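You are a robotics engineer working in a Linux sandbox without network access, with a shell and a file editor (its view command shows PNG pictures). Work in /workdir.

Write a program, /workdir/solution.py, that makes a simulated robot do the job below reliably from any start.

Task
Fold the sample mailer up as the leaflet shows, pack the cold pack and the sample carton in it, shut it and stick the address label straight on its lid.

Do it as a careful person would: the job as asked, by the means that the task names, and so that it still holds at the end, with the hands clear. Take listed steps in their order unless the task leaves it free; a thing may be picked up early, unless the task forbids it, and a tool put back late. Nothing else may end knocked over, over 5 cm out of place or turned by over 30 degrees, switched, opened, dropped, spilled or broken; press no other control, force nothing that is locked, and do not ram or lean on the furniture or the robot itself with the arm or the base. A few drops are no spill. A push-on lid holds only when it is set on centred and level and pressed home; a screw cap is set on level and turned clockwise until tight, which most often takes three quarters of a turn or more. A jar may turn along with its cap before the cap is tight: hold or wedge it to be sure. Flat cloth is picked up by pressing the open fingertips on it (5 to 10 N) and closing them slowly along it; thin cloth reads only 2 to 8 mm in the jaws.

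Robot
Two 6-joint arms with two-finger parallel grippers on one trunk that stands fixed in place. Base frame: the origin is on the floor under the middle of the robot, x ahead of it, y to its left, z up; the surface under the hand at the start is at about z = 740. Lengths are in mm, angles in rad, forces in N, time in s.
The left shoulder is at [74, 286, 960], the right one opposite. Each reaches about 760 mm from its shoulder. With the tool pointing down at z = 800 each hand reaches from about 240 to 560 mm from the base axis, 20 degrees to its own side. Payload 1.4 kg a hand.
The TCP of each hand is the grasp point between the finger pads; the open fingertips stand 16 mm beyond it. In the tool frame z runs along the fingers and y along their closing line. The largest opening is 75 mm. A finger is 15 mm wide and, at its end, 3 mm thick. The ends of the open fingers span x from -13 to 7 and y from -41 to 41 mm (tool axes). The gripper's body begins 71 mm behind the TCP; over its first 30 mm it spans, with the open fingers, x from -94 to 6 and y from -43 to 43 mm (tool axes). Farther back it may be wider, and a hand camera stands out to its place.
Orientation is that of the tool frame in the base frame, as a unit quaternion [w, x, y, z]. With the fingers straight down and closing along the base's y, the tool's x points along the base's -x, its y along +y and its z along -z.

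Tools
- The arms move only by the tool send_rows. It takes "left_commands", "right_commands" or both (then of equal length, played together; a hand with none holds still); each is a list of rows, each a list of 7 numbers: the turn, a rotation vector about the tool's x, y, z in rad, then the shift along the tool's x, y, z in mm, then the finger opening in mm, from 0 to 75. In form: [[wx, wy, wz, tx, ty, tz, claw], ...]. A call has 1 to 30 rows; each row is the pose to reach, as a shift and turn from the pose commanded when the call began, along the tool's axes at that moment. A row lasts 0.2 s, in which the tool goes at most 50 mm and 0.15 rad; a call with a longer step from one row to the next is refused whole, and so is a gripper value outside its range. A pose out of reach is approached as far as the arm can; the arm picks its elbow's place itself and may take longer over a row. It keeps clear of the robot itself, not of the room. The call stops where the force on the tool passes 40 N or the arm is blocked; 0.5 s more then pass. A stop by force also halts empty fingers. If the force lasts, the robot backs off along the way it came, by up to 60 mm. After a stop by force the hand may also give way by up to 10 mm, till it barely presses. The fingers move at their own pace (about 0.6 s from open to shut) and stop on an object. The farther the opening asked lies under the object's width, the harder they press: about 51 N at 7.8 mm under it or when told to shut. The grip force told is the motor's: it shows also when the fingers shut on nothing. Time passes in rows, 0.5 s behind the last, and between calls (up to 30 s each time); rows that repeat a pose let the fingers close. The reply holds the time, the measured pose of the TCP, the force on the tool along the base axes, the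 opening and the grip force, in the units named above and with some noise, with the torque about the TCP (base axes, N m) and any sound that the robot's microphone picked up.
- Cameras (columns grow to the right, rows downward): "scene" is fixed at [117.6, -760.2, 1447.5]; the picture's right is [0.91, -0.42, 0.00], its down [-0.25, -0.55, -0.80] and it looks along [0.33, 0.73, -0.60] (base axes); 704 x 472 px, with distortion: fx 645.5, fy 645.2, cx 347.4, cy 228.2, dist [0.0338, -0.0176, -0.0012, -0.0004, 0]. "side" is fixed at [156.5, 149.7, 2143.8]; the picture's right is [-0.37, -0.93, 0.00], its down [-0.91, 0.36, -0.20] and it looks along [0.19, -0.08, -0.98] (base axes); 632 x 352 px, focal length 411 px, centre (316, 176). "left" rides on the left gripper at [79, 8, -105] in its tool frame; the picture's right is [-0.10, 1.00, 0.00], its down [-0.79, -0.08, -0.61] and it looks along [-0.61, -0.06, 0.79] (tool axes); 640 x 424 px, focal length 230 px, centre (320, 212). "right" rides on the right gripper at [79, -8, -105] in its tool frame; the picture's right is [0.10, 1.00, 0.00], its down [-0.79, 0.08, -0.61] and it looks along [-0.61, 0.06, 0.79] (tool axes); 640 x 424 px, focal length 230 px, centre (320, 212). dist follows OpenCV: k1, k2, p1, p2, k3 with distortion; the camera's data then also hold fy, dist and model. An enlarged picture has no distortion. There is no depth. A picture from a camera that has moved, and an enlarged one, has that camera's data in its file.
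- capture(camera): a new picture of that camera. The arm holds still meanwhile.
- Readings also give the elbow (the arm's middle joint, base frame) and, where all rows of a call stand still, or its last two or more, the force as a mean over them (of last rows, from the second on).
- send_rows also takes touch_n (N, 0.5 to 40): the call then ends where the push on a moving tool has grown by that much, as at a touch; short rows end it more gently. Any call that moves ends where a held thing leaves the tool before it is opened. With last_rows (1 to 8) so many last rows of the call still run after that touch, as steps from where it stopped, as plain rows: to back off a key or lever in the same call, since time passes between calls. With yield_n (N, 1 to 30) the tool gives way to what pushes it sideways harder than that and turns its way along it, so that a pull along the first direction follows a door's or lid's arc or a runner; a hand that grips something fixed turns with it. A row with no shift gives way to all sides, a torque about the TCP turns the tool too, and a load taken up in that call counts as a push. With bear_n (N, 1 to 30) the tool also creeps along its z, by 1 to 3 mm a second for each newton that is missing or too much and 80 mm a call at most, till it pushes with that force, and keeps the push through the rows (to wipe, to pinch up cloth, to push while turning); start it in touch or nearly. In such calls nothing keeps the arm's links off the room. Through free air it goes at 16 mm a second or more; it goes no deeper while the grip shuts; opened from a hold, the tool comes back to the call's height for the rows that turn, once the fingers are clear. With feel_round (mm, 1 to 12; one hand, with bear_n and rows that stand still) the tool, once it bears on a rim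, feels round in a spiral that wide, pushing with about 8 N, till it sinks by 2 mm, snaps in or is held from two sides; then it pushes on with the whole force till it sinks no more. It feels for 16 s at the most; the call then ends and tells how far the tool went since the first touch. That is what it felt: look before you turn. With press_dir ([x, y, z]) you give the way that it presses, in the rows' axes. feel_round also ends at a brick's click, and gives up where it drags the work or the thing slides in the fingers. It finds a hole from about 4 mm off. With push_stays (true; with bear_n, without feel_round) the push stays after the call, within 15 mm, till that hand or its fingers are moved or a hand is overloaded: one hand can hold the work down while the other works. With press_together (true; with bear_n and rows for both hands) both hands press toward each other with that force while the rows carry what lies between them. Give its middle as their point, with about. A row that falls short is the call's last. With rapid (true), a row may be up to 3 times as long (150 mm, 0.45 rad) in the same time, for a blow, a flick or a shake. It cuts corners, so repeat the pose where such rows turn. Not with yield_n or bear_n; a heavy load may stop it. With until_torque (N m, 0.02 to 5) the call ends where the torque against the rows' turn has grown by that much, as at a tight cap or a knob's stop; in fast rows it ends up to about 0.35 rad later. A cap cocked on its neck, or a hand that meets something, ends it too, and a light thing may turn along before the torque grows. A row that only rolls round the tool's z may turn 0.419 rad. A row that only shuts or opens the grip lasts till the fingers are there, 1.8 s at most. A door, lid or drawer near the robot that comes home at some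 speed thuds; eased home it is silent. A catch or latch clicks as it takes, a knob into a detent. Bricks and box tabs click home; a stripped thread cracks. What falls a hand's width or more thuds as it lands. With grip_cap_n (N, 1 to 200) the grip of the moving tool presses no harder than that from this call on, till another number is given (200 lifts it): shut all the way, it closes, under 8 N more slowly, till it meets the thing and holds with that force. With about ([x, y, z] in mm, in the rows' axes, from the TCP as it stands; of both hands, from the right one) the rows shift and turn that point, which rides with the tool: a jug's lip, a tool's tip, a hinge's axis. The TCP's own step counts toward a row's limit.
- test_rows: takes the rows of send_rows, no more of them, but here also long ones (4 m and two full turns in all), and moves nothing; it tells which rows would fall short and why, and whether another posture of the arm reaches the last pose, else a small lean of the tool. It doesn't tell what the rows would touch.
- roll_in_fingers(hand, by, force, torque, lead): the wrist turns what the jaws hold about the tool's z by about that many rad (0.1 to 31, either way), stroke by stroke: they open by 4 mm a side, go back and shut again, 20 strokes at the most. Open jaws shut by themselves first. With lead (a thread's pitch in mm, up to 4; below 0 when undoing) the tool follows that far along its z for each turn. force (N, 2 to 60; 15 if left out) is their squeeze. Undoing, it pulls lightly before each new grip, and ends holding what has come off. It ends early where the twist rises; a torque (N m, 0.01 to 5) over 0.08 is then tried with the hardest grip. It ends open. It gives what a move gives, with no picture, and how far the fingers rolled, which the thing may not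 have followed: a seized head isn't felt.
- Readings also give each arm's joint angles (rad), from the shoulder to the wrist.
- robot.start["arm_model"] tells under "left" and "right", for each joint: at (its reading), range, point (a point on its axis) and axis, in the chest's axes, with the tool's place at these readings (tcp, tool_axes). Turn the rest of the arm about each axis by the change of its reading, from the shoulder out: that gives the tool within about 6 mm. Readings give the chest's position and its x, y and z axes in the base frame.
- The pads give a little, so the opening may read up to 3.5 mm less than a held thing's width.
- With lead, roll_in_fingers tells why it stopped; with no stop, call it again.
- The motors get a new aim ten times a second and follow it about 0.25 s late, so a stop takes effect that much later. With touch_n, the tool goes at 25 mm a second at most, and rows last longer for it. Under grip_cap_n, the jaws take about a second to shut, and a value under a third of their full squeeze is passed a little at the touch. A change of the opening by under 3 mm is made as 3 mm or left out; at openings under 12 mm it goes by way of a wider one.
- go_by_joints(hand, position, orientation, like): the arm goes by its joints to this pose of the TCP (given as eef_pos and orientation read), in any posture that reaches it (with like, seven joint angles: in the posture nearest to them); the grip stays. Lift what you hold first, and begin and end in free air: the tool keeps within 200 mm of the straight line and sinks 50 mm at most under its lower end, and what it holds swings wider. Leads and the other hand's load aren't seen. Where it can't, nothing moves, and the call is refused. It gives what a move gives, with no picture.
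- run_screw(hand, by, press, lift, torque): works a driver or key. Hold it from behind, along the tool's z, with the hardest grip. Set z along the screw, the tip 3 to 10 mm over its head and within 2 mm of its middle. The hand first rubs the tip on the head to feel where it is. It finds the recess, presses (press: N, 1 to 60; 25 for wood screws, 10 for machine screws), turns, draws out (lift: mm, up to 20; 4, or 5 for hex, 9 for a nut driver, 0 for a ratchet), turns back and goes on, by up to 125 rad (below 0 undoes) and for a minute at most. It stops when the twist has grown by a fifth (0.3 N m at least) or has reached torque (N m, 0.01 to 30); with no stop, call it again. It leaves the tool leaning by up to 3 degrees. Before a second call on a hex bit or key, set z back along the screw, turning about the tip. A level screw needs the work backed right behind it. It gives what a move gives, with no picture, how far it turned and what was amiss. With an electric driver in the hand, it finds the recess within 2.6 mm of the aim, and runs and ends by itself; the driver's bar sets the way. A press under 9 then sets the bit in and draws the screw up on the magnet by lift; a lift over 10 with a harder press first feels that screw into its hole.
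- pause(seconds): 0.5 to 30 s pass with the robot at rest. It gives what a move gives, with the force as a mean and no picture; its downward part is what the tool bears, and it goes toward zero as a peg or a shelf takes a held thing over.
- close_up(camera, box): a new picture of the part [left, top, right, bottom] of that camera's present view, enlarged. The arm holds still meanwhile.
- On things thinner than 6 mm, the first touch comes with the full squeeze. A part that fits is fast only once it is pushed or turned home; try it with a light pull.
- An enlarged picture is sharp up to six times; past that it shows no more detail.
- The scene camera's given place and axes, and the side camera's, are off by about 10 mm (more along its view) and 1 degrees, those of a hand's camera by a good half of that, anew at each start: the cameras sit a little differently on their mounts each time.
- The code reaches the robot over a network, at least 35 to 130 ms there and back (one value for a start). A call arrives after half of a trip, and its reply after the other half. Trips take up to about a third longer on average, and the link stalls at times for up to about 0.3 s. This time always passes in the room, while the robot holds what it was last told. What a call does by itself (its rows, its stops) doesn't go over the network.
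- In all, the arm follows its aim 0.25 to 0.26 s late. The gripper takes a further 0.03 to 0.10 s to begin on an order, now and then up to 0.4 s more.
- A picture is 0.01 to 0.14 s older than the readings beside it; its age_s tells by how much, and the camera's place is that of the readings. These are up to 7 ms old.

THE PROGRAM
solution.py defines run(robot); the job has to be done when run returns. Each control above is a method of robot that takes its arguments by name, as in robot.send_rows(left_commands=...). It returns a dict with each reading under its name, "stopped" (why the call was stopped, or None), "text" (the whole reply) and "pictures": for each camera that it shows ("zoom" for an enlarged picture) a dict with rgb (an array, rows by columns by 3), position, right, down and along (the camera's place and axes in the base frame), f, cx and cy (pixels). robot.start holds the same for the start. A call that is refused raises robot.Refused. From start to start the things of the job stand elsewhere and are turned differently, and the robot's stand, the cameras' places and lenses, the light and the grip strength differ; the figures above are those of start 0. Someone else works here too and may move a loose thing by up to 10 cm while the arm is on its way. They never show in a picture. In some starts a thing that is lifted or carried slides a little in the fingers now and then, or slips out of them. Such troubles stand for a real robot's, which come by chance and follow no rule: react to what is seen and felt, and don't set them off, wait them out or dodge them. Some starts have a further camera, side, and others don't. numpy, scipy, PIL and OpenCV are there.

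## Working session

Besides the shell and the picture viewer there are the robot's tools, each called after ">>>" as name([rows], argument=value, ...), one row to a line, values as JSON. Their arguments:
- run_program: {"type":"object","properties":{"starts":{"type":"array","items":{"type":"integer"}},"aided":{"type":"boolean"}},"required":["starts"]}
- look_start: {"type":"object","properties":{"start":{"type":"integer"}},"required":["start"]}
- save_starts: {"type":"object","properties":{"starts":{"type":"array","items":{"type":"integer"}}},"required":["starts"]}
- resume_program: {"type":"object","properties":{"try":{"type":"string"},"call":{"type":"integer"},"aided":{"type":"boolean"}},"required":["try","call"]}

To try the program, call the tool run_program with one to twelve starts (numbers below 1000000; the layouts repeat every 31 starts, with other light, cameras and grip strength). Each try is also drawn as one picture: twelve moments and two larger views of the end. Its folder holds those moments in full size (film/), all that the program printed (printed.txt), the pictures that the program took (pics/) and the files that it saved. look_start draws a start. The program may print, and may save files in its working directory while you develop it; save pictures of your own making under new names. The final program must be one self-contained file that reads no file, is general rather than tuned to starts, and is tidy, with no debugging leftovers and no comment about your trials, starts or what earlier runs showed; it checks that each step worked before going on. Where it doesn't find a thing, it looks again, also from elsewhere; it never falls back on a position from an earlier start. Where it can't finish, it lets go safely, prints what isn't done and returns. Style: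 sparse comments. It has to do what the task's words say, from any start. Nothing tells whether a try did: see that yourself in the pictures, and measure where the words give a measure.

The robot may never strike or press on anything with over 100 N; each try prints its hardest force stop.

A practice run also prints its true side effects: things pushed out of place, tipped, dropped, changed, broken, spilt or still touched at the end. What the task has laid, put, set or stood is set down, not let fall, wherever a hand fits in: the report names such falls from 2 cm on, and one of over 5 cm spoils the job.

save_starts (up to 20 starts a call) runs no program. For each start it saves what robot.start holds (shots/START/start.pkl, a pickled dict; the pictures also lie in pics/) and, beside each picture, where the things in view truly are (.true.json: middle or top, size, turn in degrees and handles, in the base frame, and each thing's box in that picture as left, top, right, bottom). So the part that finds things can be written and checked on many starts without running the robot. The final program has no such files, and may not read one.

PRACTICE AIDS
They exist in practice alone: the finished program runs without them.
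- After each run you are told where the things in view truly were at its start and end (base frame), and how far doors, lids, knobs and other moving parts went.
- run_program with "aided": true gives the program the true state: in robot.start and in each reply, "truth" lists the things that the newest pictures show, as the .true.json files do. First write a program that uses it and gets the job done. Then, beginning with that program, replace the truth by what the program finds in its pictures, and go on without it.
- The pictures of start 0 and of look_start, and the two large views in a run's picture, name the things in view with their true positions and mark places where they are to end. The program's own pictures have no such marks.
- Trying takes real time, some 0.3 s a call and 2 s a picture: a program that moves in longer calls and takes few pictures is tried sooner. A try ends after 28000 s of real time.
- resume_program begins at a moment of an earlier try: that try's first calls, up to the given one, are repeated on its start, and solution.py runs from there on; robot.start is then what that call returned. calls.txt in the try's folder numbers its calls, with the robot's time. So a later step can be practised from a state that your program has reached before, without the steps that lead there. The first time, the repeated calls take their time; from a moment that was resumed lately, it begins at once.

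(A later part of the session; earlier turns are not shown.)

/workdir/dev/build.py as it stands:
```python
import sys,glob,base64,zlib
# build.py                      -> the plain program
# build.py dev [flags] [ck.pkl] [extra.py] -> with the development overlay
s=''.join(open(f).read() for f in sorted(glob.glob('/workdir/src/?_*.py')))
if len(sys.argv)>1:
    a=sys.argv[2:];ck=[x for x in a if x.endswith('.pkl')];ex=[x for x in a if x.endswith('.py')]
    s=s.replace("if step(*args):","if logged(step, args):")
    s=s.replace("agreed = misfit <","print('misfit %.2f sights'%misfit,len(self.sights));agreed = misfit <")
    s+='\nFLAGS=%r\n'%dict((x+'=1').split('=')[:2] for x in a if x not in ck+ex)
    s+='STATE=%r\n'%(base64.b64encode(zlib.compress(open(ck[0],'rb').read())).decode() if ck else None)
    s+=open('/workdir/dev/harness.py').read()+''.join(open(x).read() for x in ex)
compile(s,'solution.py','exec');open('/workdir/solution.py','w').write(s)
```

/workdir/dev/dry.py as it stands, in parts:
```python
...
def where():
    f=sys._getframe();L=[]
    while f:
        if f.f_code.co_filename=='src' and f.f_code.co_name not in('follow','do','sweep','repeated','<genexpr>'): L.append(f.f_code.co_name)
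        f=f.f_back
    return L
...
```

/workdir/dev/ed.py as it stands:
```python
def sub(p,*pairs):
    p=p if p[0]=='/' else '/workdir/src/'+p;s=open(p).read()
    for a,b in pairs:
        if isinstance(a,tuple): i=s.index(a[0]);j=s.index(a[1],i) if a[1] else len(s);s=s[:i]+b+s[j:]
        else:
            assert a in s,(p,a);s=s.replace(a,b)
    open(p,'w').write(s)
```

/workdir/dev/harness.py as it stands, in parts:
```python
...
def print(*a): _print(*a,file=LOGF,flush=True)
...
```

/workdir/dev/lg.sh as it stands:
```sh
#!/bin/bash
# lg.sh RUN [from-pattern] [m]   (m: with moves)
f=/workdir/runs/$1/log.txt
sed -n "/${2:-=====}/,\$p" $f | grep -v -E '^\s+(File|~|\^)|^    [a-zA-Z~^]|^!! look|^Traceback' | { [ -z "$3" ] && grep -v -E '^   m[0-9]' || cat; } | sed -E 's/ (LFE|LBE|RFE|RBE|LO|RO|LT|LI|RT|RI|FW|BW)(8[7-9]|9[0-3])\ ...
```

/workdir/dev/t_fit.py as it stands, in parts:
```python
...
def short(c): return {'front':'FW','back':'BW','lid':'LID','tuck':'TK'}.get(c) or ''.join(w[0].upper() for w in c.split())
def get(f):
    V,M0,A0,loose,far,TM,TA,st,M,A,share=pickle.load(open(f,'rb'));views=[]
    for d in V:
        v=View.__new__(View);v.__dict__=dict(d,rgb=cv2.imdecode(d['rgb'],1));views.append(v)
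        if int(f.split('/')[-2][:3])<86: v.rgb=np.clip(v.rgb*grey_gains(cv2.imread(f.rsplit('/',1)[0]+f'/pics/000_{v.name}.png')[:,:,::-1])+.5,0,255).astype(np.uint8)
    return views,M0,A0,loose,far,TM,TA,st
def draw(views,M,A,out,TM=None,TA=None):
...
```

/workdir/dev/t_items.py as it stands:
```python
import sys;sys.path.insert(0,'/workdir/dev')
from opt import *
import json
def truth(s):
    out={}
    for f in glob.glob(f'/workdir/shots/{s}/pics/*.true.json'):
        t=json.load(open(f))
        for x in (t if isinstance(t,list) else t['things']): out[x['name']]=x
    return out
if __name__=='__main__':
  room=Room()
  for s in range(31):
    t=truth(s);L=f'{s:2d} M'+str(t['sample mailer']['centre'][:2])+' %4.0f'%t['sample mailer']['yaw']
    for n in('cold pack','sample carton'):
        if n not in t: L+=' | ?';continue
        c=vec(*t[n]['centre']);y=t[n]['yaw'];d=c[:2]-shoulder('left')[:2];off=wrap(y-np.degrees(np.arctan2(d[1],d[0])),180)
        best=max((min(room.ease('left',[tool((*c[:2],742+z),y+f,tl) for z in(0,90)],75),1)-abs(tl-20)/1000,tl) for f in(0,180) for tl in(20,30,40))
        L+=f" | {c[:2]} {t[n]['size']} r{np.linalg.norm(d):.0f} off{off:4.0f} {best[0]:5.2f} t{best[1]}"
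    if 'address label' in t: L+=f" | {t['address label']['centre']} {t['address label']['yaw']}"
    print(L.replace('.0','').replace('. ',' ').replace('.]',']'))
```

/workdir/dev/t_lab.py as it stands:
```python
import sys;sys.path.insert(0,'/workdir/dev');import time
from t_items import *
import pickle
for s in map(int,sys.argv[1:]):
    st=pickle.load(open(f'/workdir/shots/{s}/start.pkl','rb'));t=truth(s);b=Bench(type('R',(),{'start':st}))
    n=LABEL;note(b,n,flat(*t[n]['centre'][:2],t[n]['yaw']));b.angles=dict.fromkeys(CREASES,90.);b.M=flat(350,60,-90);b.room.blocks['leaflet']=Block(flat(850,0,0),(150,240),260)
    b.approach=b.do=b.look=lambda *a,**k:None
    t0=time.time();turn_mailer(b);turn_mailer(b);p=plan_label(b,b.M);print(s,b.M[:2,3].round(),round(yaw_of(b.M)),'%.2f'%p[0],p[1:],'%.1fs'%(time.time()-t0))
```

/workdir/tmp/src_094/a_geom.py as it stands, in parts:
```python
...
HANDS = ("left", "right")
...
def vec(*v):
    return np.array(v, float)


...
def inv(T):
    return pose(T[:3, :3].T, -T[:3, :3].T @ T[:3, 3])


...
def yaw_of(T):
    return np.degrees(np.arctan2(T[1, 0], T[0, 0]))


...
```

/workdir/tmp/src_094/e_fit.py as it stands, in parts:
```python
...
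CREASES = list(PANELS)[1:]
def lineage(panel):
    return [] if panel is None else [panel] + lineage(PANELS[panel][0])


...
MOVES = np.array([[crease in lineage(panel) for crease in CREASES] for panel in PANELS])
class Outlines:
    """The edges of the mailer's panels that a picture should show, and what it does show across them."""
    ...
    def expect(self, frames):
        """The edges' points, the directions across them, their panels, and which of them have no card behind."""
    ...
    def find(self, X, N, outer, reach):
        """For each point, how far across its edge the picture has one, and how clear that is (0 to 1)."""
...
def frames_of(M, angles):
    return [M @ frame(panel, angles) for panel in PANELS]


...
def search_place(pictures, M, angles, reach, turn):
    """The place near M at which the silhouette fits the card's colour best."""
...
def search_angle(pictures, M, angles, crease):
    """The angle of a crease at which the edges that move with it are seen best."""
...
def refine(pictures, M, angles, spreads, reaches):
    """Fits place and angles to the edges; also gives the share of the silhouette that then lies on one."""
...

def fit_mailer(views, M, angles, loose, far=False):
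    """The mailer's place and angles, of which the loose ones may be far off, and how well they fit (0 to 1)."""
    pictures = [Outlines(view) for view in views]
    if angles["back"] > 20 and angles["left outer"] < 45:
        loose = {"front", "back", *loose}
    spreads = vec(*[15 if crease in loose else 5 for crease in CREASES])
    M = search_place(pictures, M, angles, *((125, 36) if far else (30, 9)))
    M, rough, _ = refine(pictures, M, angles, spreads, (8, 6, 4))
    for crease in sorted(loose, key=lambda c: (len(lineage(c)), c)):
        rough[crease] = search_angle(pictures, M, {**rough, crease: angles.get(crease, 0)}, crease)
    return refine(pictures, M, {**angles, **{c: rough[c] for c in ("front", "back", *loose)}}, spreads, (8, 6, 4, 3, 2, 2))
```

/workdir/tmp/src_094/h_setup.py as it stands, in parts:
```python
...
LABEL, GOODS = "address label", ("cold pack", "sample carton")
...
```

```bash
cd /workdir && python dev/build.py && (timeout 500 python dev/t_lab.py $(seq 0 2 30) > tmp/la.txt & timeout 500 python dev/t_lab.py $(seq 1 2 29) > tmp/lb.txt; wait) ; sort -n tmp/la.txt tmp/lb.txt; python - <<'E'
import sys;sys.path.insert(0,'/workdir/dev')
from t_items import *
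for s in range(31):
    t=truth(s)[LABEL];print(s,[round(x) for x in t['centre'][:2]],round(t['yaw']),end=' | ')
E
```

```text
0 [397.  92.] -58 0.96 ('right', 90, 20, 34) 1.1s
1 [386.  78.] -67 0.69 ('right', 80, 25, 34) 1.0s
2 [397.  92.] -58 0.96 ('right', 90, 20, 34) 1.0s
3 [376.  46.] -106 0.65 ('left', 80, 15, 34) 1.1s
4 [397.  92.] -58 0.96 ('right', 90, 20, 34) 0.8s
5 [397.  92.] -58 0.96 ('right', 90, 25, 34) 1.4s
6 [397.  92.] -58 0.96 ('right', 90, 20, 34) 1.2s
7 [397.  92.] -58 0.95 ('right', 90, 30, 34) 1.0s
8 [397.  92.] -58 0.96 ('right', 90, 25, 34) 0.9s
9 [388.  34.] -114 0.96 ('left', 90, 20, 34) 1.1s
10 [386.  78.] -67 0.63 ('right', 70, 40, 34) 1.0s
11 [397.  92.] -58 0.96 ('right', 90, 20, 34) 1.1s
12 [388.  34.] -114 0.95 ('left', 90, 25, 34) 1.3s
13 [397.  92.] -58 0.74 ('right', 80, 25, 34) 1.5s
14 [397.  92.] -58 0.90 ('right', 90, 40, 34) 1.3s
15 [397.  92.] -58 0.82 ('right', 80, 45, 34) 1.1s
16 [397.  92.] -58 0.96 ('right', 90, 20, 34) 1.0s
17 [397.  92.] -58 0.96 ('right', 90, 20, 34) 1.0s
18 [376.  74.] -74 0.54 ('right', 70, 30, 34) 1.4s
19 [365.  52.] -99 0.61 ('left', 70, 20, 34) 1.2s
20 [386.  78.] -67 0.63 ('right', 70, 45, 34) 0.9s
21 [388.  34.] -114 0.83 ('left', 80, 35, 34) 1.2s
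22 [397.  92.] -58 0.95 ('right', 90, 30, 34) 1.2s
23 [397.  92.] -58 0.75 ('right', 80, 45, 34) 1.2s
24 [388.  34.] -114 0.83 ('left', 80, 15, 34) 1.3s
25 [397.  92.] -58 0.94 ('right', 90, 35, 34) 1.1s
26 [397.  92.] -58 0.85 ('right', 90, 45, 34) 1.1s
27 [388.  34.] -114 0.83 ('left', 80, 15, 34) 1.5s
28 [397.  92.] -58 0.80 ('right', 80, 45, 34) 1.1s
29 [397.  92.] -58 0.82 ('right', 80, 25, 34) 1.1s
30 [388.  34.] -114 0.82 ('left', 80, 15, 34) 1.4s
0 [537, -322] -70 | 1 [543, -312] -119 | 2 [457, -328] -52 | 3 [432, -361] -118 | 4 [655, -391] -56 | 5 [537, -177] -89 | 6 [641, -278] -96 | 7 [425, -259] -57 | 8 [413, -388] -55 | 9 [582, -142] -130 | 10 [486, -392] -127 | 11 [531, -207] -60 | 12 [513, -202] -122 | 13 [547, -182] -103 | 14 [482, -318] -96 | 15 [417, -281] -84 | 16 [485, -301] -54 | 17 [546, -391] -74 | 18 [495, -149] -103 | 19 [387, -309] -122 | 20 [302, -342] -54 | 21 [447, -219] -126 | 22 [528, -309] -102 | 23 [414, -316] -91 | 24 [475, -290] -114 | 25 [428, -335] -73 | 26 [448, -380] -95 | 27 [557, -226] -106 | 28 [406, -326] -90 | 29 [561, -289] -113 | 30 [487, -287] -110 | 
```

```bash
cd /workdir && dev/lg.sh 094_start9 '===== 5' m | sed -E 's/ dq.*//' | cut -c1-200 | sed -n '1,/===== 8/p' | grep -v -E ' (pack|pick|bring_over|lookout|lying_inside|find) [lr] ' | head -170
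```

```text
===== 5 rolling the side walls in
> roll_side_left 402
> stand_back_left 402
 m403 stand_back l [-85 -29 105] lag [-1 1 0] F [0 0 0] g32
 m404 stand_back l [-85 32 32] lag [-1 3 2] F [0 0 0] g32
 m405 stand_back l [-85 32 32] lag [-1 -1 1] F [0 0 0] g2
 m406 stand_back l [-85 22 18] lag [-4 0 -3] F [0 -2 -5] g3
 m407 stand_back l [-85 -39 90] lag [-3 -1 -2] F [0 0 0] g32
 look 412 stand_back share 0.87 moved (0.6 0.4 -0.5) err (0.7 0.5 0.2) | BW80 LFE94 RFE96 RBE94
 m413 roll_side l [-235 -12 51] lag [0 4 1] F [0 0 0] g0
 m414 roll_side r [-45 -59 37] lag [1 -4 -6] F [0 0 0] g2
 m415 roll_side l [-195 -12 6] lag [2 0 1] F [0 0 0] g0
 m416 roll_side r [-41 -59 31] lag [1 -1 2] F [0 0 -12] g2
 look 420 roll_side share 0.79 moved (-1.1 3.6 0.9) err (0.6 -0.3 0.3) | BW80 LFE94 LO11 LT6 LI6 RFE96 RBE94
 m421 roll_side l [-150 -12 80] lag [0 0 0] F [1 0 0] g0
 m422 roll_side l [-89 -12 94] lag [-2 4 3] F [1 0 -1] g0
 m423 roll_side l [-106 -12 80] lag [-3 1 0] F [2 0 -1] g44
 m424 roll_side l [-78 -12 64] lag [6 2 2] F [1 0 -3] g44
 m425 roll_side l [-77 -12 44] lag [0 -1 1] F [-2 0 -3] g44
 m426 roll_side l [-68 -12 18] lag [-1 1 0] F [0 0 -2] g44
 m427 roll_side l [-85 -12 18] lag [-2 -1 -1] F [0 0 0] g8
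> seat_tabs 427 left
 m428 seat_tabs l [-85 -12 18] lag [-1 0 0] F [0 0 0] g9
 m429 seat_tabs l [-85 -12 6] lag [-1 4 6] F [0 0 -14] g9
 m430 seat_tabs l [-85 -12 22] lag [-4 -1 1] F [0 0 0] g18
 m431 seat_tabs l [-85 -12 22] lag [-2 0 1] F [0 0 0] g8
 m432 seat_tabs l [-85 -12 22] lag [-2 -1 0] F [0 0 0] g9
 m433 seat_tabs l [-85 -12 6] lag [-1 3 6] F [0 0 -14] g10
 m434 seat_tabs l [-85 -12 22] lag [-1 1 1] F [0 0 0] g16
 m435 seat_tabs l [-85 -12 22] lag [-2 0 0] F [0 0 0] g8
 m436 seat_tabs l [-85 -12 22] lag [-2 1 1] F [0 0 0] g9
 m437 seat_tabs l [-85 -12 6] lag [0 4 7] F [0 0 -19] g9
 m438 seat_tabs l [-85 -12 22] lag [1 1 1] F [0 0 0] g18
 m439 seat_tabs l [-85 -12 22] lag [-1 1 1] F [0 0 0] g9
 m440 seat_tabs l [-85 -12 22] lag [-1 2 1] F [0 0 0] g9
 m441 seat_tabs l [-85 -12 6] lag [2 7 9] F [0 0 -22] g9
 m442 seat_tabs l [-85 -12 22] lag [1 2 1] F [0 0 0] g17
 m443 seat_tabs l [-85 -12 22] lag [-1 2 1] F [0 0 0] g9
 m444 seat_tabs l [-85 -12 22] lag [1 4 4] F [0 0 -10] g9
 gaps 8.7 2.3
 m445 roll_side l [-85 -45 117] lag [-2 1 -1] F [0 0 0] g44
 look 450 roll_side share 0.84 moved (-1.2 0.6 -0.3) err (0.2 1.2 0.2) | BW84 LT76 LI103 RFE96 RBE94 | off LI-27 LT+33
 m451 press_top l [-83 -2 112] lag [-4 0 2] F [0 0 0] g0
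 m452 press_top l [-82 -2 79] lag [2 -2 -2] F [0 0 0] g0
 [453] press_top ['heard: click, click'] click, click
 m453 press_top l [-82 -2 67] lag [5 2 9] F [0 0 -25] g0
 m454 press_top l [-82 -2 97] lag [3 -4 -3] F [0 0 0] g0
> take_wall_left 454
 m455 take_wall l [-85 -38 94] lag [-1 -3 -1] F [0 0 0] g30
 m456 take_wall l [-85 -12 18] lag [-2 0 0] F [0 0 0] g30
 m457 take_wall l [-85 -12 18] lag [-1 0 2] F [0 0 -10] g9
 m458 roll_sides r [-87 -63 92] lag [-3 -2 -6] F [0 0 0] g38
 look 463 roll_sides share 0.76 moved (-0.3 -1.0 -0.0) err (-0.3 0.1 0.7) | | off LI-17 LT+22 BW-6 LW+13 RW+14
 m464 move_on l [-85 -11 18] lag [-1 1 3] F [0 0 -12] g9
> roll_side_right 464
 m465 roll_side r [-235 -12 51] lag [2 0 0] F [0 0 0] g0
 m466 roll_side l [-87 -11 18] lag [1 1 0] F [0 0 0] g9
 m467 roll_side r [-195 -12 6] lag [3 0 0] F [0 0 0] g0
 m468 roll_side l [-85 -11 18] lag [1 2 3] F [0 0 -12] g9
 look 472 roll_side share 0.69 moved (-1.2 -0.7 0.0) err (-0.9 0.2 0.2) | RO11 RT6 RI5 | off LI-17 LT+22 BW-6 LW+15
 m473 roll_side r [-150 -12 80] lag [1 -1 -1] F [1 0 0] g0
 m474 roll_side r [-89 -12 94] lag [-1 1 1] F [1 0 -1] g0
 m475 roll_side r [-106 -12 80] lag [-2 2 -1] F [2 0 -1] g44
 m476 roll_side r [-78 -12 64] lag [2 2 0] F [1 0 -3] g44
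 m477 roll_side r [-77 -12 44] lag [5 1 -3] F [-2 0 -3] g44
 m478 roll_side r [-68 -12 18] lag [-2 0 -1] F [0 0 -2] g44
 m479 roll_side r [-85 -12 18] lag [-2 1 -1] F [0 0 0] g8
> seat_tabs 479 right
 m480 seat_tabs r [-85 -12 18] lag [-2 0 -1] F [0 0 0] g9
 [481] seat_tabs ['heard: click, click'] click, click
 m481 seat_tabs r [-85 -12 6] lag [-1 5 7] F [0 0 -14] g10
 m482 seat_tabs r [-85 -12 6] lag [-2 4 6] F [0 0 -10] g9
 gaps 8.7 8.7
 m483 roll_sides r [-85 -36 77] lag [-1 -2 -2] F [0 0 0] g30
 m484 shove r [-414 -187 200] lag [1 0 -1] F [0 0 0] g30
 m485 shove l [-192 -70 21] lag [-2 1 2] F [0 0 0] g9
 m488 settle 3 [0.5 1.6 2. ] [1.7 -1.1 1.8]
 m489 shove l [-86 -11 16] lag [1 2 0] F [0 0 -12] g9
 look 494 shove share 0.67 moved (-2.4 -3.0 -0.7) err (-0.1 -0.0 0.2) | | off LI-17 LT+22 BW-10 LW+20 RW+23
 m495 move_on l [-84 -9 16] lag [1 2 0] F [0 0 -12] g9
 m496 roll_sides l [-84 -34 87] lag [-2 -2 -1] F [0 0 0] g30
 look 501 roll_sides share 0.73 moved (0.6 0.4 -0.0) err (0.4 0.3 0.3) | RT81 RI98 | off RW+22 LW+18 LID-13 LT+23 LI-17
 m502 press_top r [-506 -187 200] lag [-1 0 -1] F [0 0 0] g60
 m503 press_top l [-83 -2 112] lag [-1 1 1] F [0 0 0] g0
 look 506 lies_still le sc si share 0.71 moved (-0.7 0.7 0.0) err (-0.2 1.1 0.4) | RT81 | off LT+22 LW+18 LI-16 LID-13
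 m507 press_top l [-82 -2 79] lag [1 2 1] F [0 0 0] g0
 m508 press_top l [-82 -2 67] lag [2 4 8] F [0 0 -25] g0
 m509 press_top l [-82 -2 97] lag [1 -1 -1] F [0 0 0] g0
 m511 press_top l [-430 -100 200] lag [-2 2 0] F [0 0 0] g60
 m512 press_top r [-82 -2 112] lag [-1 3 2] F [0 0 0] g0
 look 515 lies_still ri sc si share 0.70 moved (-1.1 0.7 -0.1) err (-0.6 0.9 0.2) | RT81 RI98 | off RW+26 LID-13 TK+12 LT+20
 m516 press_top r [-83 -2 79] lag [3 4 3] F [0 0 0] g0
 m517 press_top r [-83 -2 67] lag [0 7 9] F [0 0 -25] g0
 m518 press_top r [-83 -2 97] lag [-2 -2 -4] F [0 0 0] g0
 look 524 roll_sides share 0.72 moved (0.1 -0.1 0.1) err (0.6 0.5 0.3) | | off LW+18 TK+12 RW+21 LID-13 LT+20 LI-14
CK 6 call 524 pics 159
===== 6 packing
 sight 527 find cold pack (600 434 56.0) true (600 435 56.0) z749 tilt 0
 m530 settle 2 [-1.2 0.8 -1.4] [-0.1 0.1 -0.9]
 sight 531 pick cold pack (599 432 56.0) true (600 435 56.0) z749 tilt 0
 m533 settle 1 [-1.2 -1.3 -1.2] [0.3 -0.1 0.5]
 look 539 lies_still le sc si share 0.68 moved (-1.6 0.9 -0.1) err (-1.2 1.0 0.3) | | off LID-14 RW+26 LT+18 TK+12
 m542 settle 1 [3.5 -3.1 3.1] [0.4 0.2 1.4]
 look 548 lies_still le sc si share 0.71 moved (-2.0 1.5 -0.7) err (-0.6 0.0 0.2) | | off LID-12 TK+12 RW+23 LT+18 LW+18
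 sight 550 lying_inside cold pack (378 18 -174.6) true (379 16 4.0) z752 tilt 0
 sight 552 find sample carton (464 584 51.3) true (461 584 51.0) z749 tilt 0
 m555 settle 2 [0.5 0.7 2.2] [-0.2 -0.2 -0.3]
 sight 556 pick sample carton (463 584 51.3) true (461 584 51.0) z749 tilt 0
 m560 settle 3 [1.6 1.3 -0.3] [0.8 1.5 0.6]
 look 566 lies_still le sc si share 0.73 moved (-2.6 2.2 -0.7) err (-1.0 0.7 0.1) | | off LT+18 LID-13 LW+19 TK+12
 m571 settle 3 [1.9 0.9 0.2] [2.1 -1.2 2.4]
 look 577 lies_still le sc si share 0.71 moved (-2.2 1.4 -0.7) err (-0.8 -0.1 0.2) | | off LID-12 TK+12 RW+24 LT+18 LW+18
 sight 579 lying_inside sample carton (372 79 3.6) true (372 79 3.0) z752 tilt 0
CK 7 call 579 pics 179
===== 7 folding the lid's flaps
> fold_flaps 579
 m580 hold_lid r [-151 88 151] lag [2 2 3] F [0 0 0] g40
 look 584 lies_still share 0.64 moved (-2.2 1.0 -0.6) err (-0.7 -0.5 0.3) | | off RW+21 LID-13 TK+12 LT+18 LW+19
 m585 hold_lid r [-62 78 120] lag [-2 0 -5] F [0 0 0] g40
 m586 hold_lid r [-62 78 120] lag [-1 -2 -5] F [0 0 0] g2
 look 591 hold_lid share 0.59 moved (-11.6 -0.0 0.3) err (0.1 0.6 -0.6) | LID-9 | off RW+22 TK+16 LT+18
> fold_flap 591 left tuck
 m592 fold_flap l [-105 157 224] lag [-2 2 -1] F [0 0 0] g75
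 m593 fold_flap l [-63 172 202] lag [-1 5 2] F [0 0 0] g75
 m594 fold_flap l [-50 84 169] lag [17 -6 20] F [0 1 -6] g52
 m595 fold_flap l [-50 82 164] lag [17 -8 17] F [0 1 -4] g48
 gaps 47.9 2.7
> release_flap 595 left tuck
 m596 release_flap l [-109 107 237] lag [-1 -2 1] F [0 0 0] g75
 gaps 74.9 2.3
 look 601 fold_flaps share 0.58 moved (14.6 -9.4 7.5) err (0.1 0.1 -0.7) | LID-8 RW8 | off RW+13 TK-6 BW-5 LT+17
> fold_flap 601 left left wing
 m602 fold_flap l [-169 122 127] lag [0 -1 0] F [0 0 0] g75
 m603 fold_flap l [-125 138 110] lag [3 -1 0] F [0 0 0] g75
 m604 fold_flap l [-43 73 118] lag [17 -23 -2] F [0 0 0] g23
 m605 fold_flap l [-39 76 116] lag [11 -15 1] F [0 0 0] g0
 gaps 0.0 2.3
 m606 fold_flaps r [-160 76 151] lag [-1 -4 0] F [0 0 0] g40
 look 610 fold_flaps share 0.75 moved (17.8 0.2 4.9) err (1.4 -0.6 0.3) | LW29 RW3 | off LW+143 RW+19 LT+18
> fold_flap 610 right right wing
> take_front_left 610
 m611 take_front l [-83 -59 90] lag [2 2 2] F [0 0 0] g38
 look 615 lies_still share 0.20 moved (37.6 -5.1 10.7) err (-3.5 10.5 -8.5) | LW42 RW3 | off RW+20 LW+131 LT+16
 look 620 take_front share 0.27 moved (43.0 -6.9 13.3) err (0.0 5.9 -5.0) | LW29 RW3 | off RW+19 LW+150 LID-10 LT+17
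 look 624 take_front share 0.64 moved (44.8 -12.0 18.5) err (0.1 0.5 0.2) | LW29 RW3 | off LW+142 LID-6 LT+16
 m625 take_front l [-83 -59 90] lag [1 0 0] F [0 0 0] g38
 m626 take_front l [-42 -59 33] lag [-3 -1 -1] F [0 0 0] g38
 m627 take_front l [-42 -59 33] lag [-3 0 0] F [0 0 -4] g2
 m628 take_front l [-42 -59 33] lag [-2 1 1] F [0 0 -6] g2
 m629 shove r [-283 -381 200] lag [1 -1 1] F [0 0 0] g40
 m630 shove l [-114 13 38] lag [0 -2 2] F [0 0 0] g2
 m633 settle 3 [-1.7 -1. 2. ] [1.8 -0.5 1.8]
 m634 shove l [-39 -59 33] lag [-1 1 0] F [0 0 -6] g2
 look 639 shove share 0.72 moved (-1.0 -0.0 0.6) err (0.1 -0.1 0.7) | LW29 RW3 | off LT+16 LW+142
 m640 pull_to_site l [-42 -59 33] lag [-1 0 0] F [0 0 -3] g2
 m641 pull_to_site l [-86 -59 94] lag [-3 1 -1] F [0 0 0] g38
 look 646 pull_to_site share 0.82 moved (-2.6 1.3 0.1) err (0.5 0.1 0.4) | LW29 RW3 | off LW+143 LT+15
 m647 fold_flap l [-430 -94 200] lag [-2 2 -1] F [0 0 0] g60
 m648 fold_flap r [-169 109 131] lag [-2 4 4] F [0 0 0] g75
 look 651 lies_still ri sc si share 0.75 moved (-1.8 0.6 0.3) err (-1.6 0.8 0.5) | RW3
 m652 fold_flap r [-125 125 114] lag [1 -1 0] F [0 0 0] g75
 m653 fold_flap r [-43 52 116] lag [2 -7 -2] F [0 0 0] g23
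 m654 fold_flap r [-39 55 116] lag [1 -7 -4] F [0 0 0] g0
 gaps 60.0 0.0
 look 657 fold_flaps ri sc si share 0.68 moved (-22.6 -20.6 -10.6) err (-0.6 1.1 0.4) | LID2 LW29 RW5 | off RW+167 LW+143 LT+15
> release_flap 657 left left wing
 m661 release_flap l [-151 45 133] lag [2 -4 2] F [0 0 0] g75
 gaps 74.9 0.0
> release_flap 661 right right wing
 m663 release_flap r [-151 45 133] lag [-1 -2 -4] F [0 0 0] g75
```

```bash
cd /workdir && cat dev/ed.py dev/t_fit.py dev/ld.py; cat src/a_geom.py | sed -n 1,218p
```

```text
def sub(p,*pairs):
    p=p if p[0]=='/' else '/workdir/src/'+p;s=open(p).read()
    for a,b in pairs:
        if isinstance(a,tuple): i=s.index(a[0]);j=s.index(a[1],i) if a[1] else len(s);s=s[:i]+b+s[j:]
        else:
            assert a in s,(p,a);s=s.replace(a,b)
    open(p,'w').write(s)
import sys,pickle,glob,time;sys.path.insert(0,'/workdir/dev')
from opt import *
def short(c): return {'front':'FW','back':'BW','lid':'LID','tuck':'TK'}.get(c) or ''.join(w[0].upper() for w in c.split())
def get(f):
    V,M0,A0,loose,far,TM,TA,st,M,A,share=pickle.load(open(f,'rb'));views=[]
    for d in V:
        v=View.__new__(View);v.__dict__=dict(d,rgb=cv2.imdecode(d['rgb'],1));views.append(v)
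        if int(f.split('/')[-2][:3])<86: v.rgb=np.clip(v.rgb*grey_gains(cv2.imread(f.rsplit('/',1)[0]+f'/pics/000_{v.name}.png')[:,:,::-1])+.5,0,255).astype(np.uint8)
    return views,M0,A0,loose,far,TM,TA,st
def draw(views,M,A,out,TM=None,TA=None):
    ims=[]
    for v in views:
        im=(255*(v.rgb[:,:,::-1]/255.)**.7).astype(np.uint8).copy();p=Outlines(v);X,N,panel,outer=p.expect(frames_of(M,A))
        if len(X):
            off,clear=p.find(X,N,outer,2)
            for u,o,c in zip(v.project(X),outer,clear): cv2.circle(im,tuple(np.round(u).astype(int).tolist()),2,((0,255,0) if o else (255,255,0)) if c>.2 else ((0,0,255) if o else (255,0,255)),-1)
        ims.append(cv2.resize(im,(560,372),interpolation=cv2.INTER_AREA))
    ims+=[0*ims[0]]*(len(ims)%2);cv2.imwrite(out,np.vstack([np.hstack(ims[i:i+2]) for i in range(0,len(ims),2)]))
def one(f,noside=False,show=False):
    views,M0,A0,loose,far,TM,TA,st=get(f)
    if noside: views=[v for v in views if v.name!='side']
    M,A,share=fit_mailer(views,M0,A0,loose,far);D=inv(TM)@M if TM is not None else np.eye(4)
    bad={c:A[c]-TA[c] for c in TA if abs(A[c]-TA[c])>(4 if c in loose or c in('front','back','lid') else 12)}
    if show: draw(views,M,A,'/workdir/tmp/m.png')
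    return share,bool(bad) or np.linalg.norm(D[:2,3])>3 or abs(yaw_of(D))>1.5,'%s %s%s %.2f (%.1f %.1f %.1f) '%(f[5:8]+'/'+f[-7:-4],st.split('<')[0],' noside'*noside,share,*D[:2,3],yaw_of(D))+' '.join(f'{short(c)}{TA[c]:.0f}{d:+.0f}(from{A0[c]:.0f})' for c,d in bad.items())
if __name__=='__main__':
    a=sys.argv[1:];F=[x for x in a if x.endswith('.pkl')]
    if 'show' in a: print(one(F[0],'noside' in a,True)[2]);sys.exit()
    from multiprocessing import Pool
    cv2.setNumThreads(1)
    with Pool(2) as p: R=p.starmap(one,[(f,n) for f in F for n in((False,True) if 'both' in a else ('noside' in a,))])
    for s,bad,t in R:
        if bad or s<.55 or 'all' in a: print(t)
    print(len(R),'looks, bad',sum(r[1] for r in R),'share min %.2f median %.2f'%(min(r[0] for r in R),np.median([r[0] for r in R])))
import sys,pickle,glob,time;sys.path.insert(0,'/workdir/dev')
from opt import *
def load(p):
    class U(pickle.Unpickler):
        def persistent_load(s,p): return None if p=='robot' else globals()[p[4:]]
    return U(open(p,'rb')).load()[2]
def residuals(b):
    sv=b.survey
    for view,place,CM,w,ends in sv.sights:
        arm=b.rig.arms.get(view.name)
        cam=arm.base@forward(view.name,view.q+arm.offsets+FLEX*gravity(view.name,view.q)-LASH*view.sense)@arm.mount if arm else b.rig.mounts[view.name]@view.told
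        E=inv(cam@CM)@flat(*sv.places[place]);r=np.r_[rotvec(E[:3,:3]),E[:3,3]]
        print(view.name,place,np.degrees(r[:3]),r[3:],'w %.1f'%np.linalg.norm(w@r),None if ends is None else (view.pixels(tf(inv(arm.mount),finger_ends(view.gap)))-ends).ravel())
    print((sv.unknowns/sv.spread))
if __name__=='__main__': residuals(load(sys.argv[1]))
"""Folds the sample mailer, packs it, shuts it and sticks the address label on its lid."""
import contextlib
import functools
import re

import cv2
import numpy as np
from scipy.sparse.csgraph import dijkstra
from scipy.spatial.transform import Rotation

HANDS = ("left", "right")
SIDE = {"left": 1, "right": -1}
TABLE = 740.0
CARD = 2.7
UP = np.array([0.0, 0.0, 1.0])


class Trouble(Exception):
    """A step that could not be done."""


class Miss(Trouble):
    """A try that went wrong and has left the hand free for another."""


# ---------------------------------------------------------------- geometry

def vec(*v):
    return np.array(v, float)


def unit(v):
    return np.asarray(v, float) / np.linalg.norm(v)


def rot(v):
    return cv2.Rodrigues(np.asarray(v, float))[0]


def rotvec(R):
    return Rotation.from_matrix(R).as_rotvec()


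def rx(deg):
    return rot([np.radians(deg), 0, 0])


def ry(deg):
    return rot([0, np.radians(deg), 0])


def rz(deg):
    return rot([0, 0, np.radians(deg)])


def pose(R=np.eye(3), p=(0, 0, 0)):
    T = np.eye(4)
    T[:3, :3], T[:3, 3] = R, p
    return T


def shift(*p):
    return pose(p=p)


def twist(v):
    return pose(rot(v[:3]), v[3:6])


def inv(T):
    return pose(T[:3, :3].T, -T[:3, :3].T @ T[:3, 3])


def tf(T, X):
    return np.asarray(X, float) @ T[:3, :3].T + T[:3, 3]


def flat(x, y, yaw, z=TABLE):
    return pose(rz(yaw), (x, y, z))


def about(point, R):
    return shift(*point) @ pose(R) @ shift(*-vec(*point))


def raised(T, height):
    return shift(0, 0, height) @ T


def backed(T, distance):
    return T @ shift(0, 0, -distance)


def yaw_of(T):
    return np.degrees(np.arctan2(T[1, 0], T[0, 0]))


def wrap(deg, period=360):
    return (deg + period / 2) % period - period / 2


def between(A, B, s):
    return pose(A[:3, :3] @ rot(s * rotvec(A[:3, :3].T @ B[:3, :3])), A[:3, 3] + s * (B[:3, 3] - A[:3, 3]))


def apart(A, B):
    return np.linalg.norm(B[:3, 3] - A[:3, 3]), np.linalg.norm(rotvec(A[:3, :3].T @ B[:3, :3]))


def best(options):
    """The option with the highest score, which comes first in it."""
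    return max(options, key=lambda option: option[0])


def line(A, B, step, turn=0.11):
    d, a = apart(A, B)
    n = max(1, int(np.ceil(max(d / step, a / turn))))
    return [between(A, B, (i + 1) / n) for i in range(n)]


# ---------------------------------------------------------------- arm kinematics
# Poses are those of the tip frame: tool axes, origin between the ends of the fingers.

LOW = vec(-2.583, -1.536, 0.035, -1.536, 0.035, -2.059)
HIGH = vec(3.019, 2.059, 3.054, 1.536, 3.107, 2.059)
Q0 = vec(0, 0, np.pi / 2, np.pi / 2, np.pi / 2, 0)
JOINTS = np.array([[0, 0, 0], [20, 0, 0], [20, 0, 264], [265, 0, 324], [265, 0, 250], [265, 0, 214.7]], float)
MASSES = ((1, 1.47, (20, 0, 132)), (2, 0.98, (140, 0, 318)), (3, 0.47, (295, 0, 272)),
          (4, 0.40, (265, 0, 245)), (5, 0.65, (265, 0, 170)))
DOWN = np.diag([-1.0, 1.0, -1.0])
TIP = shift(0, 0, 16)
STIFFNESS = vec(80, 80, 80, 10, 10, 10)


def shoulder(hand):
    return vec(60, 300 * SIDE[hand], 960)


def links(hand, q):
    """The links' displacements from the reference posture, and the joints' points and axes."""
    s = SIDE[hand]
    axes = np.array([[0, 0, -s], [0, 1, 0], [0, 1, 0], [0, 1, 0], [s, 0, 0], [0, 0, s]], float)
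    T, frames, points, dirs = pose(p=shoulder(hand)), [], [], []
    for P, axis, angle in zip(JOINTS, axes, q - Q0):
        points.append(tf(T, P))
        dirs.append(T[:3, :3] @ axis)
        R = rot(axis * angle)
        T = T @ pose(R, P - R @ P)
        frames.append(T)
    return frames, np.array(points), np.array(dirs)


def forward(hand, q):
    return links(hand, q)[0][-1] @ pose(DOWN, (221, 0, 67.7))


def inverse(hand, T):
    s, R = SIDE[hand], T[:3, :3]
    W = T[:3, 3] - 44 * R[:, 0] - 182.3 * R[:, 2] - shoulder(hand)
    azimuth = np.arctan2(W[1], W[0])
    L = rot([0, 0, -azimuth]) @ R @ DOWN
    pitch, lean, roll = np.arctan2(L[0, 2], L[2, 2]), -np.arcsin(np.clip(L[1, 2], -1, 1)), np.arctan2(L[1, 0], L[1, 1])
    r, z = np.hypot(W[0], W[1]) - 20 + 74 * np.sin(pitch), W[2] + 74 * np.cos(pitch)
    upper, lower = 264, np.hypot(245, 60)
    cosine = (r * r + z * z - upper ** 2 - lower ** 2) / (2 * upper * lower)
    if abs(cosine) > 1:
        return None
    bend = np.arccos(cosine)
    q2 = np.arctan2(r, z) - np.arctan2(lower * np.sin(bend), upper + lower * np.cos(bend))
    q3 = bend - np.arctan2(245, 60)
    return vec(-s * azimuth, q2, q3, pitch - q2 - q3, s * lean, s * roll) + Q0


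def margin(hand, T):
    """How far, in rad, the joints stay from their ends at this pose; 100 mm of spare reach count as one."""
    q = inverse(hand, T)
    return -1.0 if q is None else min((q - LOW).min(), (HIGH - q).min(), 5.13 - 5.16 * np.cos((q[2] - 0.24) / 2))


def posture(hand, T):
    """The joint angles for a pose. Where the arm is a little too short for it, the hand leans about its tip."""
    axis = unit(np.cross(T[:3, :3] @ (44, 0, 256), T[:3, 3] - shoulder(hand)))
    for lean in np.arange(0, 0.3, 0.005):
        q = inverse(hand, pose(rot(lean * axis) @ T[:3, :3], T[:3, 3]))
        if q is not None and q[2] > 0.48:
            return q
    raise Trouble(f"the {hand} hand does not reach {T[:3, 3].round()}")


def swing(hand, A, B):
    """The poses from A to B with all joints turning evenly."""
    a, b = posture(hand, A), posture(hand, B)
    n = int(max(abs(b - a).max() / 0.11, apart(A, B)[0] / 40)) + 1
    return [forward(hand, a + (b - a) * (i + 1) / n) for i in range(n)]


def gravity(hand, q):
    frames, points, dirs = links(hand, q)
    torque = np.zeros(6)
    for k, mass, centre in MASSES:
        arm = tf(frames[k], centre) - points[:k + 1]
        torque[:k + 1] += 9.81e-3 * mass * (arm[:, 0] * dirs[:k + 1, 1] - arm[:, 1] * dirs[:k + 1, 0])
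    return torque


def jacobian(hand, q):
    """Metres of tip travel per rad, one row a joint."""
    frames, points, dirs = links(hand, q)
    return np.cross(dirs, tf(frames[-1], (221, 0, 67.7)) - points) / 1000


def camera_mount(hand):
    s = SIDE[hand]
    z = unit([-0.6103, -0.0593 * s, 0.79])
    x = vec(-0.0973 * s, 0.9953, 0)
    x = unit(x - z * (x @ z))
    return pose(np.stack([x, np.cross(z, x), z], 1) @ rx(0.08), (79.1, 7.6 * s, -121.1))
```

```bash
cd /workdir && cat > tmp/e1.py <<'E'
import sys;sys.path.insert(0,'/workdir/dev')
from ed import sub
sub('e_fit.py',(("def fit_mailer(views",None),'''def fit_mailer(views, M, angles, loose, far=False):
    """The mailer's place, its angles with the loose ones found anew, and how well they fit (0 to 1)."""
    pictures = [Outlines(view) for view in views]
    if angles["back"] > 20 and angles["left outer"] < 45:
        loose = {"front", "back", *loose}
    spreads = vec(*[15 if crease in loose else 5 for crease in CREASES])
    M = search_place(pictures, M, angles, *((125, 36) if far else (30, 9)))
    M, rough, _ = refine(pictures, M, angles, spreads, (8, 6, 4))
    for crease in sorted(loose, key=lambda c: (len(lineage(c)), c)):
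        rough[crease] = search_angle(pictures, M, {**rough, crease: angles[crease]}, crease)
    M, fitted, share = refine(pictures, M, {**angles, **{c: rough[c] for c in loose}}, spreads, (8, 6, 4, 3, 2, 2))
    return M, {**angles, **{c: fitted[c] for c in loose}}, share
'''))
E
python tmp/e1.py; cat dev/opt.py | head -20; python dev/build.py; cat > tmp/t1.py <<'E'
import sys;sys.path.insert(0,'/workdir/dev')
from t_fit import *
nom=dict.fromkeys(CREASES,0.);nom.update({c:90. for c in CREASES if 'ear' in c or 'outer' in c or c in('front','back')});nom.update({h+' top':86. for h in HANDS});nom.update({h+' inner':94. for h in HANDS})
for n,lo in((494,()),(501,('lid',)),(524,('lid','left outer','right outer')),(584,()),(591,('lid',)),(601,('lid','tuck'))):
    views,M0,A0,loose,far,TM,TA,st=get(f'/workdir/runs/094_start9/look{n}.pkl')
    M,A,share=fit_mailer(views,M0,nom,lo,far);D=inv(TM)@M
    print(n,'%.2f (%.1f %.1f %.1f)'%(share,*D[:2,3],yaw_of(D)),{c:(round(A[c]),TA.get(c)) for c in lo})
shut={**nom,'lid':88.,'tuck':90.,'left wing':90.,'right wing':90.}
for r,n in(('094_start9',789),('094_start9',831),('094_start9',883),('094_start20',591),('094_start20',629),('094_start20',553),('094_start1',613),('094_start9',740)):
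  for lo in(('lid',),('lid','tuck')):
    views,M0,A0,loose,far,TM,TA,st=get(f'/workdir/runs/{r}/look{n}.pkl')
    M,A,share=fit_mailer(views,M0,shut,lo,far);D=inv(TM)@M
    print(r,n,'%.2f (%.1f %.1f %.1f)'%(share,*D[:2,3],yaw_of(D)),{c:(round(A[c]),TA.get(c)) for c in lo})
E
python tmp/t1.py
```

```text
import glob,itertools,numpy as np
exec(''.join(open(f).read() for f in sorted(glob.glob('/workdir/src/?_*.py'))))
np.set_printoptions(precision=1,suppress=True,linewidth=200)
BALL=np.vstack([np.eye(3),-np.eye(3),[(a,b,c) for a in(-1,1) for b in(-1,1) for c in(-1,1)]]);BALL=BALL/np.linalg.norm(BALL,axis=1)[:,None]
PLACES=((380,0),(405,0),(380,80),(405,80))
def cloud(h,q,claw,depth=45):
    H=hull(claw);pts=links(h,q)[1]
    return np.vstack([tf(forward(h,q),H[H[:,2]<-depth])]+[p+38*BALL for p in(pts[3],pts[4],.7*pts[3]+.3*pts[2])])
def poly_dist(Q,poly):
    A=poly;B=np.roll(poly,-1,0);d=B-A;t=np.clip(((Q[:,None]-A)*d).sum(-1)/(d*d).sum(-1),0,1)
    dist=np.linalg.norm(Q[:,None]-A-t[...,None]*d,axis=-1).min(1)
    cr=((A[:,1]>Q[:,None,1])!=(B[:,1]>Q[:,None,1]))&(Q[:,None,0]<d[:,0]*(Q[:,None,1]-A[:,1])/(d[:,1]+1e-12)+A[:,0])
    return np.where(cr.sum(1)%2,0,dist)
def dense(gap):
    P=[(x,s*(gap/2+t),-d) for d in range(0,88,6) for s in(-1,1) for t in(0,3+.2*d) for x in np.linspace(7,-13-.75*max(0,d-25),2+d//12)]
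    P+=[(x,y,z) for x in np.linspace(-94,6,11) for y in np.linspace(-48,48,9) for z in(-87,-102,-117) if z==-87 or abs(y)==48 or x in(-94,6)]
    H=hull(gap);return np.vstack([P,H[H[:,2]<-118],H[-8:]])
def panels(T,angles,gap=0,skip=(),depth=25):
    H=dense(gap);P=tf(T,H[H[:,2]<-depth]);out={}
    for p in PANELS:
494 0.82 (-0.4 0.2 0.3) {}
501 0.86 (0.5 0.4 0.2) {'lid': (0, -0.4)}
524 0.86 (0.5 0.6 0.3) {'lid': (0, -0.4), 'left outer': (89, 89.6), 'right outer': (90, 89.6)}
584 0.84 (0.0 -0.4 0.4) {}
591 0.50 (0.7 2.7 -0.4) {'lid': (12, -8.9)}
601 0.57 (-0.0 0.1 -0.7) {'lid': (-3, -8.4), 'tuck': (-1, 1.4)}
094_start9 789 0.63 (0.4 0.8 0.1) {'lid': (82, 11.2)}
094_start9 789 0.62 (0.4 0.8 0.1) {'lid': (82, 11.2), 'tuck': (92, 64.1)}
094_start9 831 0.83 (0.1 0.8 0.4) {'lid': (81, 80.5)}
094_start9 831 0.83 (0.1 0.8 0.4) {'lid': (81, 80.5), 'tuck': (88, None)}
094_start9 883 0.79 (0.8 0.8 0.1) {'lid': (83, 90.9)}
094_start9 883 0.79 (0.8 0.8 0.1) {'lid': (83, 90.9), 'tuck': (86, None)}
094_start20 591 0.84 (-0.0 -0.1 -0.1) {'lid': (81, 80.9)}
094_start20 591 0.84 (-0.0 -0.1 -0.1) {'lid': (81, 80.9), 'tuck': (90, 97.4)}
094_start20 629 0.89 (0.2 -0.3 -0.2) {'lid': (92, 91.5)}
094_start20 629 0.89 (0.2 -0.3 -0.2) {'lid': (92, 91.5), 'tuck': (84, None)}
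094_start20 553 0.88 (0.1 0.1 -0.0) {'lid': (1, -1.0)}
094_start20 553 0.87 (0.1 0.1 -0.0) {'lid': (2, -1.0), 'tuck': (67, 66.9)}
094_start1 613 0.87 (0.0 0.2 -0.1) {'lid': (1, -0.8)}
094_start1 613 0.87 (0.0 0.2 -0.1) {'lid': (1, -0.8), 'tuck': (68, 66.9)}
094_start9 740 0.88 (0.3 0.6 0.2) {'lid': (2, 0.9)}
094_start9 740 0.88 (0.3 0.6 0.2) {'lid': (2, 0.9), 'tuck': (73, 71.6)}
```

```bash
cd /workdir && cat > tmp/t2.py <<'E'
import sys;sys.path.insert(0,'/workdir/dev')
from t_fit import *
views,M0,A0,loose,far,TM,TA,st=get('/workdir/runs/094_start9/look591.pkl');print({short(c):round(a) for c,a in TA.items()})
draw(views,TM,{**A0,**TA},'/workdir/tmp/m1.png')
views,M0,A0,loose,far,TM,TA,st=get('/workdir/runs/094_start9/look883.pkl');print({short(c):round(a) for c,a in TA.items()})
draw(views,TM,{**A0,**TA},'/workdir/tmp/m2.png')
P=[Outlines(v) for v in views]
for a in range(76,97,2):
    fr=frames_of(TM,{**A0,'lid':a,'back':90});o=[]
    for p in P:
        X,N,panel,outer=p.expect(fr);own=MOVES[panel,CREASES.index('lid')]
        if own.any():
            c=p.find(X[own],N[own],outer[own],2)[1];o.append('%d/%d %.1f'%(outer[own].sum(),own.sum(),np.sum(c-np.where(outer[own],.35,.17))))
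    print(a,o)
E
python tmp/t2.py
```

```text
{'RW': 0, 'LID': -9, 'RT': 90, 'RBE': 90, 'TK': 0, 'RO': 90, 'RI': 89, 'BW': 89, 'LW': 1, 'RFE': 90, 'LT': 90}
{'RT': 90, 'LT': 89, 'RW': 133, 'LW': 89, 'LID': 91, 'RO': 90, 'RI': 90, 'LO': 90, 'LI': 91, 'RFE': 90, 'LFE': 90}
76 ['95/203 22.8', '102/211 25.1', '98/213 19.7', '44/134 35.3']
78 ['95/205 32.6', '102/210 29.8', '97/211 23.1', '44/132 44.5']
80 ['94/207 42.0', '103/209 39.1', '96/210 30.4', '44/130 47.5']
82 ['92/206 67.9', '104/208 66.2', '93/206 36.9', '43/128 48.5']
84 ['87/202 79.3', '113/200 67.0', '87/203 47.5', '43/119 45.3']
86 ['60/177 66.5', '59/174 65.0', '81/197 48.9', '43/109 42.0']
88 ['41/161 55.8', '68/160 54.9', '64/183 43.4', '43/106 33.1']
90 ['62/132 38.3', '61/130 40.6', '52/156 52.1', '25/88 19.6']
92 ['34/99 46.0', '35/99 38.6', '52/121 49.0', '8/100 34.9']
94 ['33/102 45.6', '34/103 45.6', '30/93 41.9', '5/106 36.3']
96 ['30/98 36.8', '30/98 43.5', '30/88 37.0', '0/105 25.4']
```

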